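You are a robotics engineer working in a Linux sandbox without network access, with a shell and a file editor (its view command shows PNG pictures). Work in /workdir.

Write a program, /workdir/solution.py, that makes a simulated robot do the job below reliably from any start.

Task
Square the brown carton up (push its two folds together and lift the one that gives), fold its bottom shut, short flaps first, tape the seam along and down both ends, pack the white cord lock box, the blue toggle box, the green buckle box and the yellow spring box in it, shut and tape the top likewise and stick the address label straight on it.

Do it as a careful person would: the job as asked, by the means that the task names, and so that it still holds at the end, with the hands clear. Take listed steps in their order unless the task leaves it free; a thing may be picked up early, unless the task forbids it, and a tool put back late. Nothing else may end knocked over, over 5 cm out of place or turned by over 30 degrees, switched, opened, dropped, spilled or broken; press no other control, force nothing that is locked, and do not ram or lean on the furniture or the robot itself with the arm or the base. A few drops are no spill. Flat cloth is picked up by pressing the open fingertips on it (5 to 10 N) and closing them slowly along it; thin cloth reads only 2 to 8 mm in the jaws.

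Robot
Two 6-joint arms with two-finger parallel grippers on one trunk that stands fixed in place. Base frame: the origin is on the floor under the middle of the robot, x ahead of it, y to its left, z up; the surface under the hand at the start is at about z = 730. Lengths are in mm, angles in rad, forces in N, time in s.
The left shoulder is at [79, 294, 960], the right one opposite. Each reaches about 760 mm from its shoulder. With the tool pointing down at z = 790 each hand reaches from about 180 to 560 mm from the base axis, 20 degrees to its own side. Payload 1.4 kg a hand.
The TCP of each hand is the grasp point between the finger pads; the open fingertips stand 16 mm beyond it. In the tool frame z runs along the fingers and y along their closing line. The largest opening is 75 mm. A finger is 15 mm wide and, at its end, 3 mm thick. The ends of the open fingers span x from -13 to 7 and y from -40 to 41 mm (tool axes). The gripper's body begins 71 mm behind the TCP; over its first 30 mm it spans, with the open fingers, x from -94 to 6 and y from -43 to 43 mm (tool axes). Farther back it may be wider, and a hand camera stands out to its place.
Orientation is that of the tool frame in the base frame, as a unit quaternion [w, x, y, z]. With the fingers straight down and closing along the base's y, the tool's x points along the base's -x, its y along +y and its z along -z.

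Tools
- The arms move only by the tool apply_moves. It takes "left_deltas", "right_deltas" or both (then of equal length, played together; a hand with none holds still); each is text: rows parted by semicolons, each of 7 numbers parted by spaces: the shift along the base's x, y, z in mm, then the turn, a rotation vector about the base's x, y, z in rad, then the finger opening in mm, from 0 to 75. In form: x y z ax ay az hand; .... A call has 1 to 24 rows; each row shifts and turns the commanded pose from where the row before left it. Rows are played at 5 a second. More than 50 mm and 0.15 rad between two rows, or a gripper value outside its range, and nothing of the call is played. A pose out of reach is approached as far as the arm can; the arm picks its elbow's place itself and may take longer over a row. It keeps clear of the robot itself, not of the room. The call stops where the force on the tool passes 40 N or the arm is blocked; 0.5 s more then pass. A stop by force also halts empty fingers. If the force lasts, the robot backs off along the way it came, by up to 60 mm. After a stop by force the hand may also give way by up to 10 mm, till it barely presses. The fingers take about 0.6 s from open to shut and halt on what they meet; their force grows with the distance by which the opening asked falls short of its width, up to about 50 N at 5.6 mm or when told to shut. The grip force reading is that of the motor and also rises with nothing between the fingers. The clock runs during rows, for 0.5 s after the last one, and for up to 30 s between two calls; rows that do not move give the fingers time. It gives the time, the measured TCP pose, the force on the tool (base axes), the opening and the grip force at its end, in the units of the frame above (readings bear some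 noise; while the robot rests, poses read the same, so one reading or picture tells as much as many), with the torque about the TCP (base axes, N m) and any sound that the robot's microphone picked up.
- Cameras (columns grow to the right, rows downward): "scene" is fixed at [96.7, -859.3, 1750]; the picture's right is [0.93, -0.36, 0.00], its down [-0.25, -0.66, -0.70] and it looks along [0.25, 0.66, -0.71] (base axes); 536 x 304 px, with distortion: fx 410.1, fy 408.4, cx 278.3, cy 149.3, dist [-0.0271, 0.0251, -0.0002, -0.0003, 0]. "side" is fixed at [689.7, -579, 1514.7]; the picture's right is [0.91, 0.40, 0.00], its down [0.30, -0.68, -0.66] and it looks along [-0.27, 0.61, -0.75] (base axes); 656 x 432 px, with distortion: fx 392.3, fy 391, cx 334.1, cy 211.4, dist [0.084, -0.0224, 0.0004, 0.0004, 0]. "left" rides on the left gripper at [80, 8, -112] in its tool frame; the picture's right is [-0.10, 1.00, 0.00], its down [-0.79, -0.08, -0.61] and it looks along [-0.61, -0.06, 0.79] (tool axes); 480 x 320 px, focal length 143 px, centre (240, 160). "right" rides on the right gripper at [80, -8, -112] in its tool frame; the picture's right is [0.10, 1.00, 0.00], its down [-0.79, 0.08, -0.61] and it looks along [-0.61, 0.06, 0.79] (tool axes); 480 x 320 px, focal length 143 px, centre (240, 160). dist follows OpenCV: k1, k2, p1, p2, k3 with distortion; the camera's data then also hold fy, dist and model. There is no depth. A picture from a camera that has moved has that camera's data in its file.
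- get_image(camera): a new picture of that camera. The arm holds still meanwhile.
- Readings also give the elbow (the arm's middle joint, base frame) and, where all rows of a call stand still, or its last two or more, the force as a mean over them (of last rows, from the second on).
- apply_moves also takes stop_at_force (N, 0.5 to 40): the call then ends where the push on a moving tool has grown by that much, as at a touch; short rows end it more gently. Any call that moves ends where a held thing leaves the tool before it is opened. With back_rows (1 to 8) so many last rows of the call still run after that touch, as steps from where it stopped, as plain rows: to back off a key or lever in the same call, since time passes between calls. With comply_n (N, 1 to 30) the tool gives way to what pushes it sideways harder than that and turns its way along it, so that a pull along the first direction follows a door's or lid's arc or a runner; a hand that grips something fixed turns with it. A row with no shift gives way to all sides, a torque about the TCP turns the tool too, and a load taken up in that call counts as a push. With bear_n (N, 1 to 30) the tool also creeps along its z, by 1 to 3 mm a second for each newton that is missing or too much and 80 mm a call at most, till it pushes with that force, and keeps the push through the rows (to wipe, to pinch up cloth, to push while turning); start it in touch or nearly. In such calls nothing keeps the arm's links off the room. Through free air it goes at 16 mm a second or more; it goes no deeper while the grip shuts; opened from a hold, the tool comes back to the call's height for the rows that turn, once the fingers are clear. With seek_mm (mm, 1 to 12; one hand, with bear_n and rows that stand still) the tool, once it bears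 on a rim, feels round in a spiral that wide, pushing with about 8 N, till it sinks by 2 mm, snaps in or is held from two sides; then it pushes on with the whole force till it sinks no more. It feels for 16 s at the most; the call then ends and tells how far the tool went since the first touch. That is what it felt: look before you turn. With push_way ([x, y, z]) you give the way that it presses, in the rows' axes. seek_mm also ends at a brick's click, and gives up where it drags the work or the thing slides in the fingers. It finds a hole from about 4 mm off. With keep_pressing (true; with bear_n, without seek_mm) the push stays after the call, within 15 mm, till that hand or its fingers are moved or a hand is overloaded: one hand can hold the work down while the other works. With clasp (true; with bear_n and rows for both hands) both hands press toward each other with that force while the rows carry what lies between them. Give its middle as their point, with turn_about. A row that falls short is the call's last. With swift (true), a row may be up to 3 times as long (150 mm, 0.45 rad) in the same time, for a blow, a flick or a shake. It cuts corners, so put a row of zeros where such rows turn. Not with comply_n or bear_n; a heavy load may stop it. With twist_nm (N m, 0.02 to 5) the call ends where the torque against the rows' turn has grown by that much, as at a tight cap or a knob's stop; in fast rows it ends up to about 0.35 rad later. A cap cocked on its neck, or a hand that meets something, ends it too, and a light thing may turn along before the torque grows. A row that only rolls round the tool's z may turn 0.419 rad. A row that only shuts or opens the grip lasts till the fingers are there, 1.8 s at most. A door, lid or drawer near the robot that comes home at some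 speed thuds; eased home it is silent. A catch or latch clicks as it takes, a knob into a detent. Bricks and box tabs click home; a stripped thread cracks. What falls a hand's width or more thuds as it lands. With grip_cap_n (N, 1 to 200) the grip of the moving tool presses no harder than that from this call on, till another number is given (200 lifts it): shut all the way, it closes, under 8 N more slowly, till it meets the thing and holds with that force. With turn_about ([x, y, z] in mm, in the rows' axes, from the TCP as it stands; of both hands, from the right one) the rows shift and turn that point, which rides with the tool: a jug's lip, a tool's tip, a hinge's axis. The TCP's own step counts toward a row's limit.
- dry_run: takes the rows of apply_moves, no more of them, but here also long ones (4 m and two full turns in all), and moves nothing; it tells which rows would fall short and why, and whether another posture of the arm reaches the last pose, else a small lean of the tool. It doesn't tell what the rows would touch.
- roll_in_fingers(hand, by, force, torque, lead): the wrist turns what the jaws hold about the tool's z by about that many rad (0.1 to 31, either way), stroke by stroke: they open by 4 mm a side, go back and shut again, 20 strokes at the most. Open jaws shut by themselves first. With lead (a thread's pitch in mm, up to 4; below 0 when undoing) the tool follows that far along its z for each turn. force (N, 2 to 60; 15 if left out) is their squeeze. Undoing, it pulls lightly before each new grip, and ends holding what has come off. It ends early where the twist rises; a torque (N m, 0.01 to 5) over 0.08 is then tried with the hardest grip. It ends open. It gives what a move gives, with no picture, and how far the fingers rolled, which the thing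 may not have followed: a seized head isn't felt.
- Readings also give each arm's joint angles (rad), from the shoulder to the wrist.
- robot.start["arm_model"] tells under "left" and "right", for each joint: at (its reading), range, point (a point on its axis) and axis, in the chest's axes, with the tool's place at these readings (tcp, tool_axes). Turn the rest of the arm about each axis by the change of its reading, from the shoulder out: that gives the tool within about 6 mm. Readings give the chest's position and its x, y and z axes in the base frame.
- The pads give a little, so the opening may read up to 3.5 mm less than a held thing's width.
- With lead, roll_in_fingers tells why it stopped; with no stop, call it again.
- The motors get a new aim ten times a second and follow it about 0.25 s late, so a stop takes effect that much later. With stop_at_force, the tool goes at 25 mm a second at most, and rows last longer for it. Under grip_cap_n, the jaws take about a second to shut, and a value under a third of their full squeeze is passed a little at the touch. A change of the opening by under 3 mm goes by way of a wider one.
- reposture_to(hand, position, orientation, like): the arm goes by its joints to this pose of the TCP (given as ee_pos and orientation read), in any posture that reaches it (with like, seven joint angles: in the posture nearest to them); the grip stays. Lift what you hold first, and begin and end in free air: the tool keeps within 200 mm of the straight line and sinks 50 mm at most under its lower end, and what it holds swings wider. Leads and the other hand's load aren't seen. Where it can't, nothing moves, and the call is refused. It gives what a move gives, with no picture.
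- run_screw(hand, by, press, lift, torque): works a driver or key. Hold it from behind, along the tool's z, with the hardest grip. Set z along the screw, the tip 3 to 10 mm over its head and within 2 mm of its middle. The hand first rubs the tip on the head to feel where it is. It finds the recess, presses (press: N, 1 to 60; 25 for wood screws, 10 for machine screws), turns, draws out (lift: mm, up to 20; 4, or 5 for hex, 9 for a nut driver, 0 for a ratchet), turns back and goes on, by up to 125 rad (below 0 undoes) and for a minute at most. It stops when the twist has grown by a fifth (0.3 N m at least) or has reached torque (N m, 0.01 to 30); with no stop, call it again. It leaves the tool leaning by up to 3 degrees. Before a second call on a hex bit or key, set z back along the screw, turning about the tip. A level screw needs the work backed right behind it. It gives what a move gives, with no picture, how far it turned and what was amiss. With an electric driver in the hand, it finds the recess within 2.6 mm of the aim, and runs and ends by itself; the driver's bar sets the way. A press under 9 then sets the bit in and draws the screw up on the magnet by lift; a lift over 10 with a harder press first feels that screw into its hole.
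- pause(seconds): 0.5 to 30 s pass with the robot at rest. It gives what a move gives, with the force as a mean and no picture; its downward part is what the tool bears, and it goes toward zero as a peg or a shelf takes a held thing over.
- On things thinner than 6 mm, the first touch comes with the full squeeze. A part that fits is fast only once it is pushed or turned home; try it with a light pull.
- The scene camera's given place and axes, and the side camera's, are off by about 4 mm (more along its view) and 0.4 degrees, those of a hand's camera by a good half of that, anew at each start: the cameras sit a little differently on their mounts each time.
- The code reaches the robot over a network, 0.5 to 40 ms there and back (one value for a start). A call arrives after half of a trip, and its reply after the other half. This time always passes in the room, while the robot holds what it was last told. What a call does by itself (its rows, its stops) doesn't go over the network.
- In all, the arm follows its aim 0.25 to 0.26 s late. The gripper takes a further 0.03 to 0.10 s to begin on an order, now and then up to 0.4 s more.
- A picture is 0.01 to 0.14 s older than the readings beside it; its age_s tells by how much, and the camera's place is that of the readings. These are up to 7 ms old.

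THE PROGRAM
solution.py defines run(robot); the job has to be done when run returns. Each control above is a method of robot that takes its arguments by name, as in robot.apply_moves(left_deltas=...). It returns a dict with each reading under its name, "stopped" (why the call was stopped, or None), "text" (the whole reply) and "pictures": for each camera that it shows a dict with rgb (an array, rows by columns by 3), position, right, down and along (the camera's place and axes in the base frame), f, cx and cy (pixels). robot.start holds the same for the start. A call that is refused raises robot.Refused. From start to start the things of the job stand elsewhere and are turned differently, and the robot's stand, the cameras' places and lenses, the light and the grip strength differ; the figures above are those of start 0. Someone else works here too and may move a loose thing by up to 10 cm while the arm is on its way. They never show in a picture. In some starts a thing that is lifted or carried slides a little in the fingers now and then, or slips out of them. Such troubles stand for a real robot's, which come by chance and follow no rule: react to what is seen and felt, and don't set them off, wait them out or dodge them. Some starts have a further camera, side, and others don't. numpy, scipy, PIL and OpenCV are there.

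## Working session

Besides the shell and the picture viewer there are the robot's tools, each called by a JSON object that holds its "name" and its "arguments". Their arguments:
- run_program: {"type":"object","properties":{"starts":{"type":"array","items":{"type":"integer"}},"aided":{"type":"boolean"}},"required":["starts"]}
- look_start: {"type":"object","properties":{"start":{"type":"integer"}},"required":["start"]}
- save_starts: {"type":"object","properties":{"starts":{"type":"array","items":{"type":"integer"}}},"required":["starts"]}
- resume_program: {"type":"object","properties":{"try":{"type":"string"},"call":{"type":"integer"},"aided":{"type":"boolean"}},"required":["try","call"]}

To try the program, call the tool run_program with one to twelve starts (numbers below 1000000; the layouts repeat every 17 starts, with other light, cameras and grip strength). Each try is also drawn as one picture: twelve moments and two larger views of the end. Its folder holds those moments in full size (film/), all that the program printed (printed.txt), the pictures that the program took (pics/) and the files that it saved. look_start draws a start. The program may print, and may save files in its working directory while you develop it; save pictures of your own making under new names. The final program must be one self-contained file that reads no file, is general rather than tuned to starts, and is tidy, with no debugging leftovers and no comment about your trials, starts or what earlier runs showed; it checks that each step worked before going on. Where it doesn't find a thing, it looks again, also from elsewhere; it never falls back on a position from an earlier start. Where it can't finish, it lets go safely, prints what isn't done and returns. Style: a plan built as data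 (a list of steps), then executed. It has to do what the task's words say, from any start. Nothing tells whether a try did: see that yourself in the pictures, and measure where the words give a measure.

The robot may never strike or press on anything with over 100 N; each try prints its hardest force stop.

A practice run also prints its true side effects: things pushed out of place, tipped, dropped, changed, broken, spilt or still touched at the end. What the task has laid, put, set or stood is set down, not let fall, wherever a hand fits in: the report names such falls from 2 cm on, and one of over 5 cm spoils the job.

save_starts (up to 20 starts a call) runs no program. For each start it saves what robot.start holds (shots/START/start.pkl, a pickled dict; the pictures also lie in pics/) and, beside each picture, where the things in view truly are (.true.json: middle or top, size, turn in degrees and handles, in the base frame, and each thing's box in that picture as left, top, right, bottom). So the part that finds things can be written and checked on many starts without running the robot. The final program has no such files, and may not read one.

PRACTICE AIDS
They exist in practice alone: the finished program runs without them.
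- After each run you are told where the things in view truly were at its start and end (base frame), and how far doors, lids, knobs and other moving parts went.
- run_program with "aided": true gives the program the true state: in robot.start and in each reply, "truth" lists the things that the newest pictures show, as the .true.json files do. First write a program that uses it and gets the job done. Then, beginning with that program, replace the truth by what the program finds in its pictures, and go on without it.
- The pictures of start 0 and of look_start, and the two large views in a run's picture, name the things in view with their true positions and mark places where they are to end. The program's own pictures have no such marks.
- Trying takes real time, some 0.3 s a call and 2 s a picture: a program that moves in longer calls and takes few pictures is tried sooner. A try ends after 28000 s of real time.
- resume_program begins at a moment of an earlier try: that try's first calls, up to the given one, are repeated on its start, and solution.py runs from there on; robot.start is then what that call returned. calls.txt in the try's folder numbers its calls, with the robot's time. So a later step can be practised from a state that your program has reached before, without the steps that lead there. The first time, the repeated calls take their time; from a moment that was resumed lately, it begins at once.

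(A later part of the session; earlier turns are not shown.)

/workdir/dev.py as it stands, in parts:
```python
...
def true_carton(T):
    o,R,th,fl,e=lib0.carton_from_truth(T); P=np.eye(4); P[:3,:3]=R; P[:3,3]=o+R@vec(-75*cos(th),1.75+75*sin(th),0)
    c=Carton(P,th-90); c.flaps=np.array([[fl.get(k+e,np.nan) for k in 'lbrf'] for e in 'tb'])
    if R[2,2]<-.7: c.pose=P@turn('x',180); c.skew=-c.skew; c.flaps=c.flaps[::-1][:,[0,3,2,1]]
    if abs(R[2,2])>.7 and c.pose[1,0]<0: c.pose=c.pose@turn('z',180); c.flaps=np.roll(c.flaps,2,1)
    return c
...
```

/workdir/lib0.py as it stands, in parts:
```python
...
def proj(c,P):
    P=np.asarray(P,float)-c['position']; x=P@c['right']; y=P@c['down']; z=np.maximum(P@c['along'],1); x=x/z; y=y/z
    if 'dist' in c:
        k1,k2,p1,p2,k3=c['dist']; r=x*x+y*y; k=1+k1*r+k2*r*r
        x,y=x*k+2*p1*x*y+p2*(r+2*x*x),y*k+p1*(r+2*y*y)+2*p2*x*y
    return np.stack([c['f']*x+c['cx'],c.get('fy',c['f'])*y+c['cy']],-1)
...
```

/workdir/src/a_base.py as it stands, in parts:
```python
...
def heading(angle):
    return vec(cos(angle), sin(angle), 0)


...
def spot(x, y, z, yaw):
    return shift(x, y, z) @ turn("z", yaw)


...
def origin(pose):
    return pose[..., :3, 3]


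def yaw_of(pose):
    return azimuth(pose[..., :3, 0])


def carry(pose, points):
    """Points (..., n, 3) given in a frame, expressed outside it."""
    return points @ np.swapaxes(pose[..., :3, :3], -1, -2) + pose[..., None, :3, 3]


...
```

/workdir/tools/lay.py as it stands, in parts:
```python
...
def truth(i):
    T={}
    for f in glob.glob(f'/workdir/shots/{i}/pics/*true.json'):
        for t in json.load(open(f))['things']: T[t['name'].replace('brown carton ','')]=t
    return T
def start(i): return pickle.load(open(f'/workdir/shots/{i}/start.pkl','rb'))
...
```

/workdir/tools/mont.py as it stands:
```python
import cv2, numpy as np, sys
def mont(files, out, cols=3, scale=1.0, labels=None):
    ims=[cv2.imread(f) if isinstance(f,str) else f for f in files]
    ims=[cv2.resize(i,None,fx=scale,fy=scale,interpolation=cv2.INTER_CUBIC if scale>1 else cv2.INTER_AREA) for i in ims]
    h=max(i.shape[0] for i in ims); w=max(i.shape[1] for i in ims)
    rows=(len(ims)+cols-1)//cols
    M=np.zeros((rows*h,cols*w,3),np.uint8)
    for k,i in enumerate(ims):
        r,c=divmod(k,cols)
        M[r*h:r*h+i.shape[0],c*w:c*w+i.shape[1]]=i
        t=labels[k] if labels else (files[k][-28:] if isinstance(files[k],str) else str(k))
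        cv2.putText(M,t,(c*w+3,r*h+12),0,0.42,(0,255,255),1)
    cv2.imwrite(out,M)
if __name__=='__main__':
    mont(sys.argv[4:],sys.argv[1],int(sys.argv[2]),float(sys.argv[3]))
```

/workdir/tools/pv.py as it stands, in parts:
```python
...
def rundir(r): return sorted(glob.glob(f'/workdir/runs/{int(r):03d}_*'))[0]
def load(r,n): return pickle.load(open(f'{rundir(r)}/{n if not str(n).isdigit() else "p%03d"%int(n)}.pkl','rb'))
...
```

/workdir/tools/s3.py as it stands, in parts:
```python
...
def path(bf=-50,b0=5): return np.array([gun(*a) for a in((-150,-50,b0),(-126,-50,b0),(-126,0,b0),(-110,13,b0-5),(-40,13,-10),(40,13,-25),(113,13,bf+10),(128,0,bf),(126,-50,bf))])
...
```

View /workdir/v/m.png

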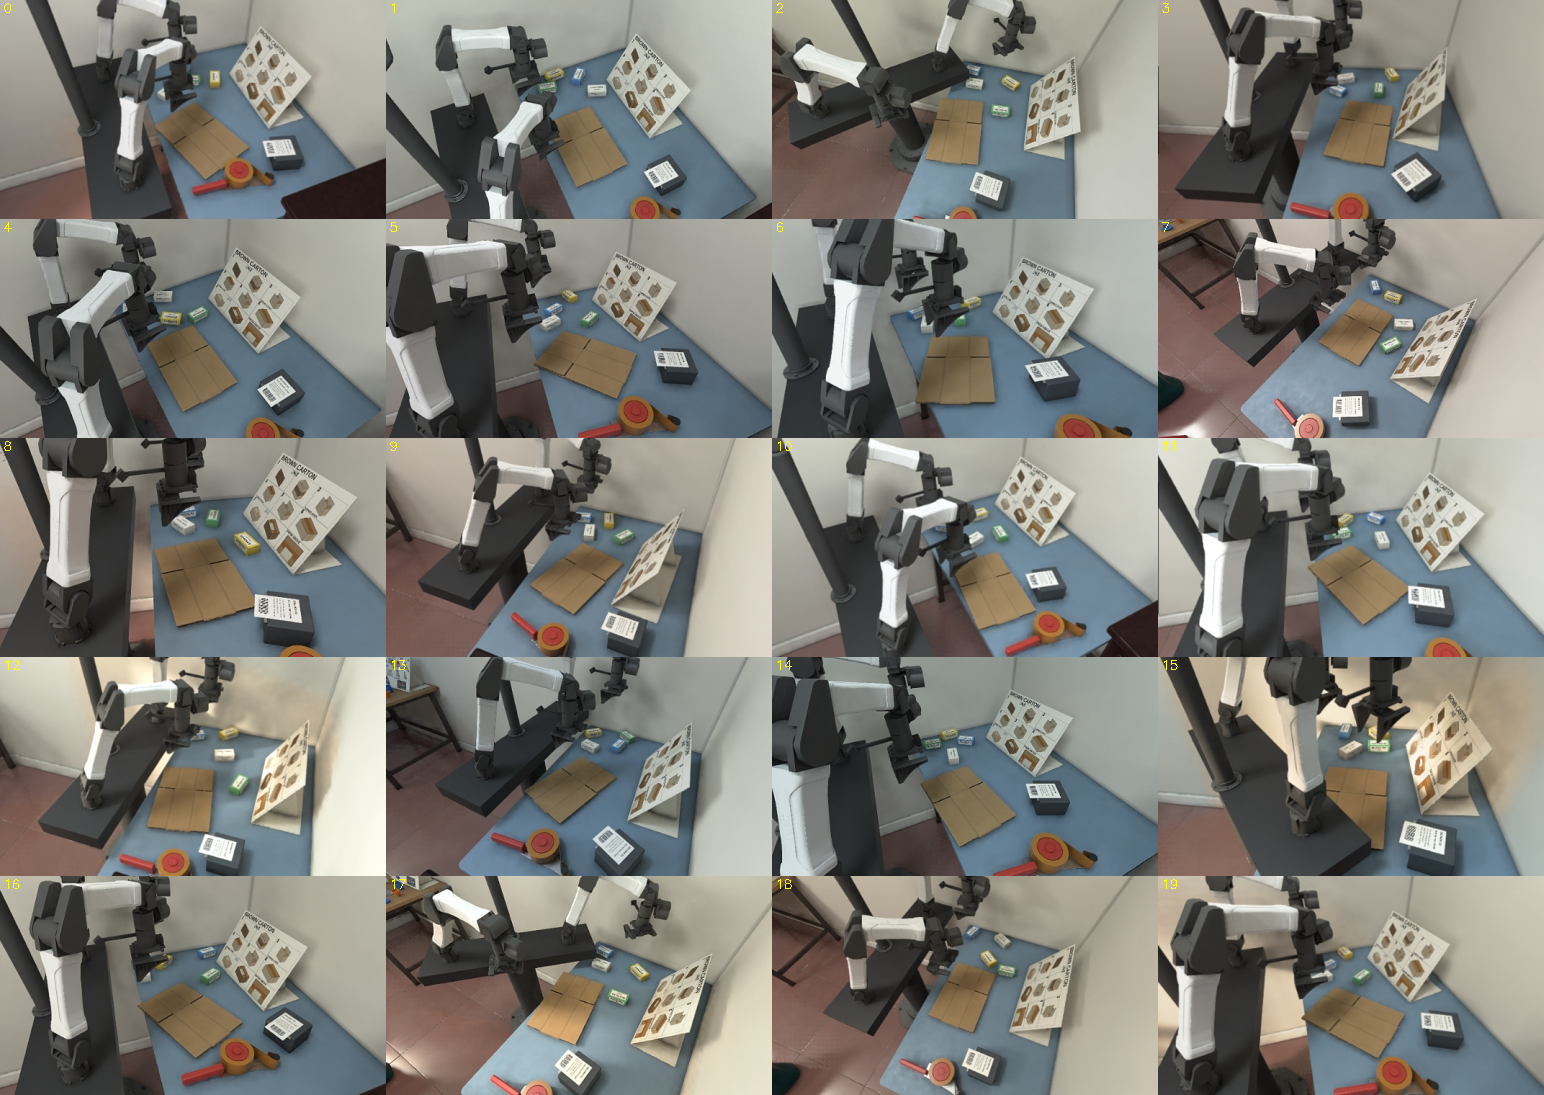

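```bash
cd /workdir && cat > /tmp/t.py <<'E'
import sys; sys.path[:0]=['/workdir','/workdir/tools']
from dev import *
from lay import start,truth
import lib0
np.set_printoptions(precision=2)
D=collections.defaultdict(list)
for i in range(34):
    S=start(i); T=truth(i%17); T.update(truth(i%17+17))
    c=true_carton(T); mid=origin(c.pose); Y0=yaw_of(c.pose)
    P={'card':carry(spot(*mid[:2],742,Y0),np.array([[x,y,0] for x in range(-150,151,30) for y in range(-90,91,30)],float)),
       'table':carry(spot(*mid[:2],730,Y0),np.array([[x,y,0] for x in range(-450,451,30) for y in range(-300,91,30)],float))}
    for b in BOXES:
        if b in T: P[b[:5]]=carry(spot(*T[b]['centre'],T[b]['yaw']),np.array([[x,y,z] for x in range(-40,41,8) for y in range(-20,21,8) for z in (-8,8)],float))
    if 'red tape gun' in T:
        g=spot(*T['red tape gun']['centre'],T['red tape gun']['yaw']); P['hub']=carry(g,np.array([ROLL+15*heading(a)+25*Z for a in range(0,360,20)])); P['roll']=carry(g,np.array([ROLL+47*heading(a)+24*Z for a in range(0,360,10)]))
    P['label']=carry(spot(*T['address label']['centre'],0),np.array([[x,y,0] for x in range(-30,31,6) for y in range(-30,31,6)],float))
    P['feeder']=carry(spot(*T['address label']['centre'],T['address label']['yaw']+90),np.array([[72,y,-5] for y in range(-30,31,6)],float))
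    for cam in ('scene','side'):
        C=S['pictures'][cam]; L=np.log(cv2.GaussianBlur(C['rgb'].astype(np.float32),(0,0),.7)+4); F=np.dstack([L[...,0]-L[...,1],L[...,2]-L[...,1],L[...,1]]); H,W=L.shape[:2]; o={}
        for k,p in P.items():
            u=np.array([lib0.proj(C,q) for q in p]).round().astype(int); ok=(u[:,0]>=0)&(u[:,0]<W)&(u[:,1]>=0)&(u[:,1]<H)
            if ok.mean()<.6: continue
            f=F[u[ok,1],u[ok,0]]
            if k=='table': f=f[f[:,1]-f[:,0]>.15]
            if k in('blue ','green','yello'): f=f[np.argsort({'b':f[:,1]-f[:,0],'g':-f[:,0]-f[:,1],'y':-f[:,1]}[k[0]])[-len(f)//4:]]
            if k in('label','white'): f=f[np.argsort(f[:,2])[-len(f)//2:]]
            o[k]=np.median(f,0)
        for k in o: D[k].append(np.r_[o[k],o[k]-o['table']])
for k,v in D.items(): v=np.array(v); print('%7s'%k,*[np.percentile(v[:,j],[4,50,96]) for j in range(6)])
E
python /tmp/t.py; python - <<'E'
import sys; sys.path[:0]=['/workdir','/workdir/tools']
from lay import *
mont([start(i)['pictures'][c]['rgb'][::-1,::-1,::-1] for i in (2,7,12,15,19,21) for c in ('left','right')],'/workdir/v/m.png',4,0.8)
E
```

```text
   card [0.12 0.18 0.24] [-0.4  -0.33 -0.27] [4.52 4.71 4.88] [0.35 0.36 0.38] [-0.46 -0.44 -0.43] [-0.26 -0.1   0.02]
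  table [-0.24 -0.18 -0.13] [0.05 0.11 0.16] [4.63 4.81 4.96] [0. 0. 0.] [0. 0. 0.] [0. 0. 0.]
  white [-0.06 -0.01  0.05] [-0.12 -0.05 -0.  ] [4.13 5.31 5.47] [0.13 0.18 0.18] [-0.18 -0.16 -0.11] [-0.53  0.5   0.62]
  blue  [-0.4  -0.28 -0.01] [-0.02  0.21  0.3 ] [4.12 4.71 5.15] [-0.21 -0.11  0.17] [-0.14  0.11  0.19] [-0.64 -0.11  0.3 ]
  green [-0.45 -0.32 -0.04] [-0.41 -0.31 -0.04] [4.16 4.83 5.16] [-0.26 -0.16  0.16] [-0.48 -0.4  -0.18] [-0.69  0.03  0.35]
  yello [-0.01  0.08  0.13] [-0.85 -0.6  -0.04] [4.03 4.93 5.16] [0.18 0.27 0.31] [-0.95 -0.71 -0.16] [-0.91  0.12  0.34]
  label [-0.05 -0.    0.02] [-0.08 -0.03  0.01] [5.34 5.45 5.54] [0.13 0.18 0.2 ] [-0.15 -0.14 -0.08] [0.54 0.64 0.73]
 feeder [-0.13 -0.06  0.01] [-0.04  0.03  0.08] [4.14 4.4  5.38] [0.08 0.12 0.18] [-0.14 -0.08 -0.04] [-0.53 -0.42  0.51]
    hub [0.86 0.96 1.01] [-0.19 -0.14 -0.08] [4.05 4.11 4.21] [1.14 1.15 1.16] [-0.26 -0.25 -0.24] [-0.74 -0.7  -0.64]
   roll [0.26 0.36 0.38] [-0.74 -0.68 -0.61] [4.64 4.76 4.78] [0.54 0.54 0.55] [-0.83 -0.79 -0.76] [-0.1  -0.08 -0.07]
```

View /workdir/v/m.png

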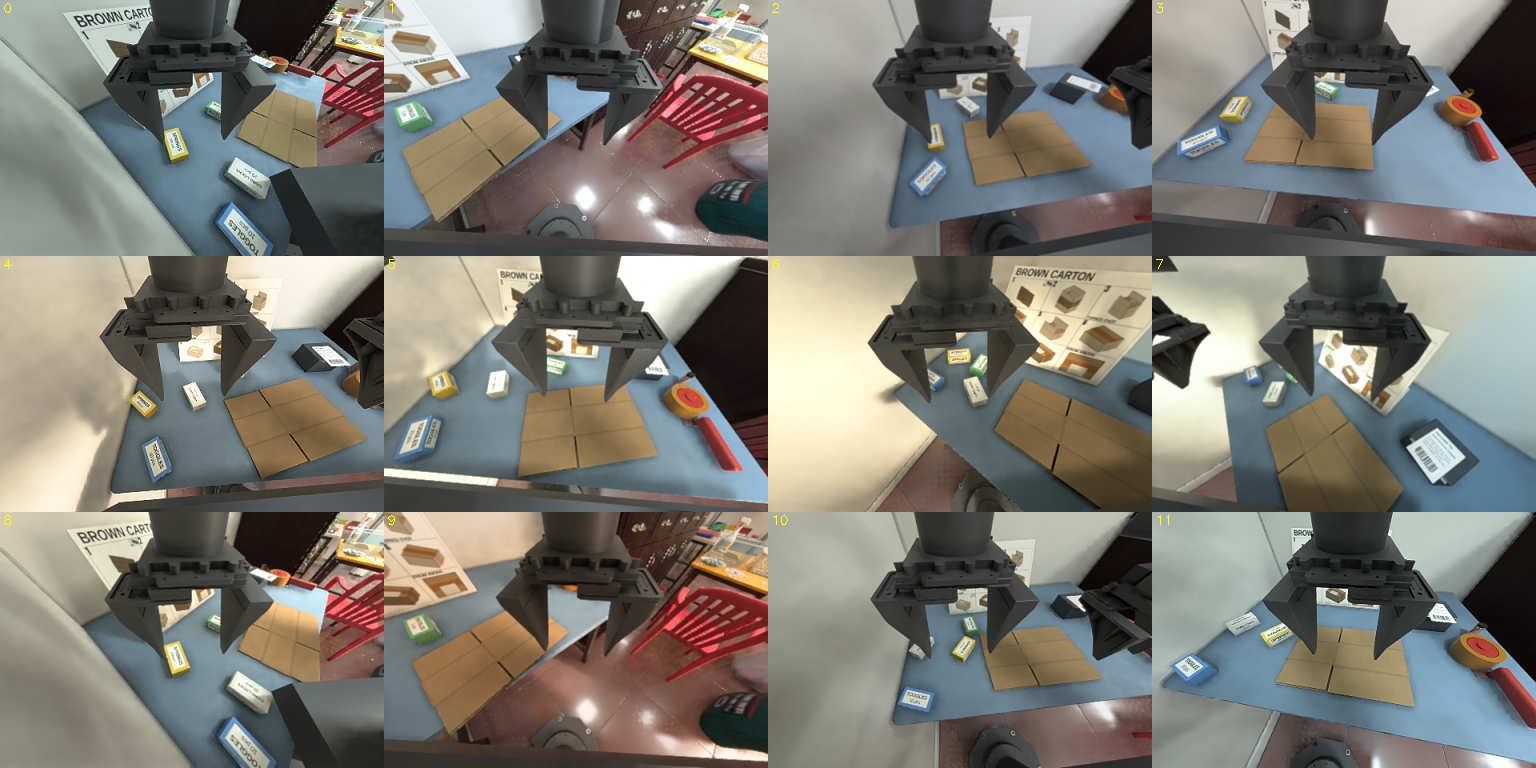

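```bash
cd /workdir && cat > /tmp/t.py <<'E'
import sys; sys.path[:0]=['/workdir','/workdir/tools']
from dev import *
from lay import start,truth
from mont import mont
from pv import rundir
for i in range(17):
    T=truth(i); T.update(truth(i+17)); t=T['carton leaflet']; print(i,t['centre'],t['yaw']+90,end=' | ')
print(t['size'],T['label feeder']['size'])
L=lambda r,n,c:pickle.load(open(f'{rundir(r)}/b{n}.pkl','rb'))['pics'][c]['rgb'][::-1,::-1,::-1]
mont([L(75,530,'right'),L(75,536,'right'),L(75,560,'right'),L(75,560,'left'),L(75,547,'left'),L(75,618,'right')],'v/m.png',3,1)
E
python /tmp/t.py; ls runs/050_start4 | head -5; python -c "
import pickle; d=pickle.load(open('/workdir/runs/050_start4/'+sorted(f for f in __import__('os').listdir('/workdir/runs/050_start4') if f.endswith('pkl'))[3],'rb')); print(type(d), list(d.keys()) if isinstance(d,dict) else len(d))"
```

```text
ba.pk
ba2.pk
calls.txt
film
film.png
<class 'dict'> ['stopped', 'text', 'taken', 'truth', 'pictures', 'last', 'cmd']Traceback (most recent call last):
  File "/tmp/t.py", line 7, in <module>
    T=truth(i); T.update(truth(i+17)); t=T['carton leaflet']; print(i,t['centre'],t['yaw']+90,end=' | ')
                                         ~^^^^^^^^^^^^^^^^^^
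KeyError: 'carton leaflet'
```

View /workdir/v/m.png

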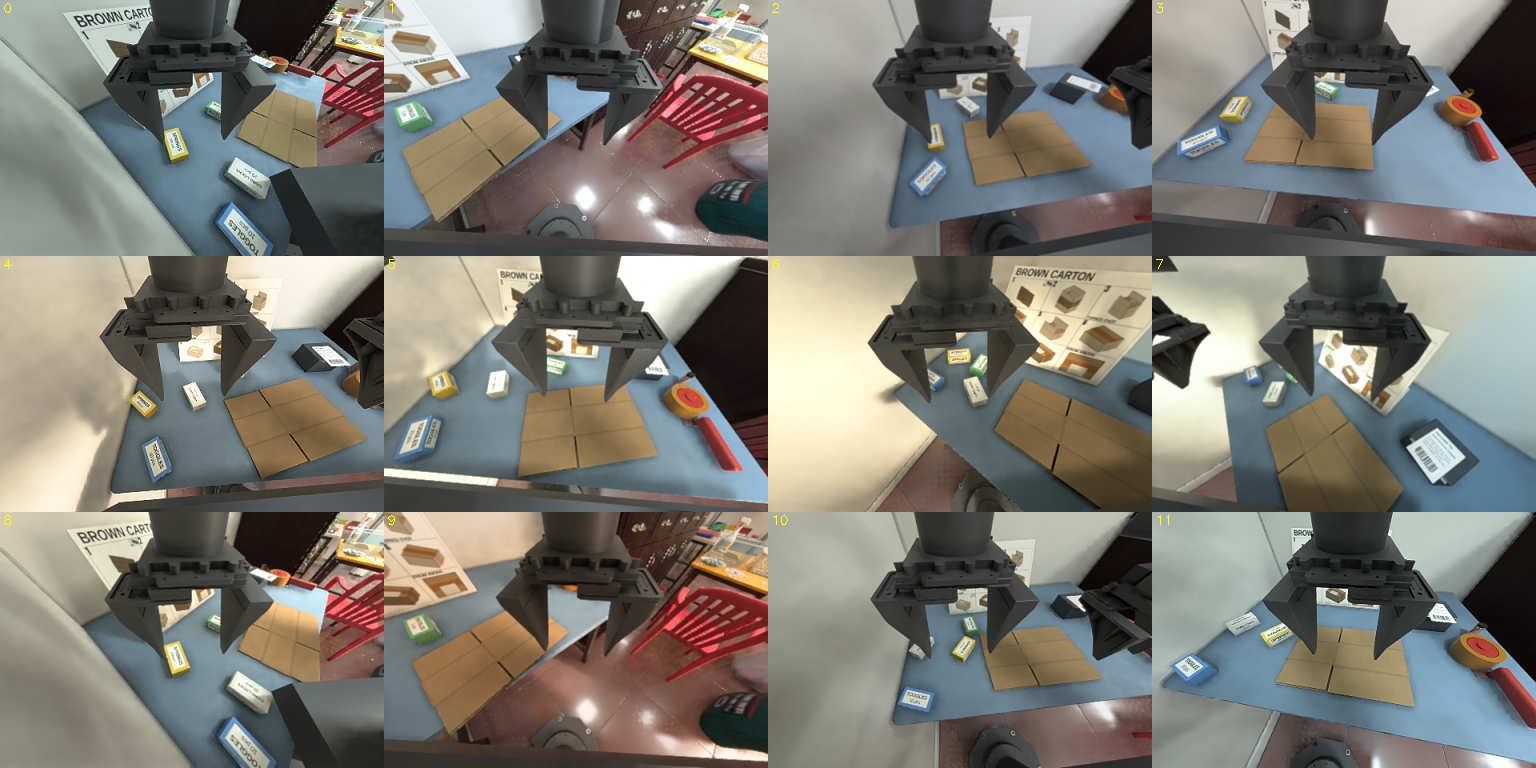

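```bash
cd /workdir && cat > /tmp/t.py <<'E'
import sys; sys.path[:0]=['/workdir','/workdir/tools']
from dev import *
from lay import start,truth
from mont import mont
from pv import rundir
S={}
for f in glob.glob('runs/07[35]*/[bp]*.pkl')+glob.glob('runs/050_start4/p*.pkl'):
    for t in pickle.load(open(f,'rb'))['truth']: S[t['name']]=t
for k in ('carton leaflet','label feeder','red tape gun','address label'): print({a:b for a,b in S.get(k,{}).items() if a!='box'})
L=lambda r,n,c:pickle.load(open(f'{rundir(r)}/b{n}.pkl','rb'))['pics'][c]['rgb'][::-1,::-1,::-1]
mont([L(75,530,'right'),L(75,536,'right'),L(75,560,'right'),L(75,560,'left'),L(75,547,'left'),L(75,618,'right')],'v/m.png',3,1)
E
python /tmp/t.py
```

```text
{'name': 'carton leaflet', 'centre': [827.0, 48.0, 863.0], 'size': [420.0, 193.0, 265.0], 'yaw': -90.0, 'tilt': 0, 'foot_top_z': [730.0, 995.0]}
{'name': 'label feeder', 'centre': [669.0, -357.0, 767.0], 'size': [120.0, 118.0, 75.0], 'yaw': -90.0, 'tilt': 0, 'foot_top_z': [730.0, 805.0]}
{'name': 'red tape gun', 'centre': [476.0, -457.0, 759.0], 'size': [307.0, 125.0, 58.0], 'yaw': 0.0, 'tilt': 0, 'foot_top_z': [730.0, 788.0], 'handles': [[383.0, -474.0, 759.0]]}
{'name': 'address label', 'centre': [643.0, -357.0, 805.0], 'size': [76.0, 114.0, 0.0], 'yaw': -90.0, 'tilt': 0, 'foot_top_z': [804.0, 806.0]}
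```

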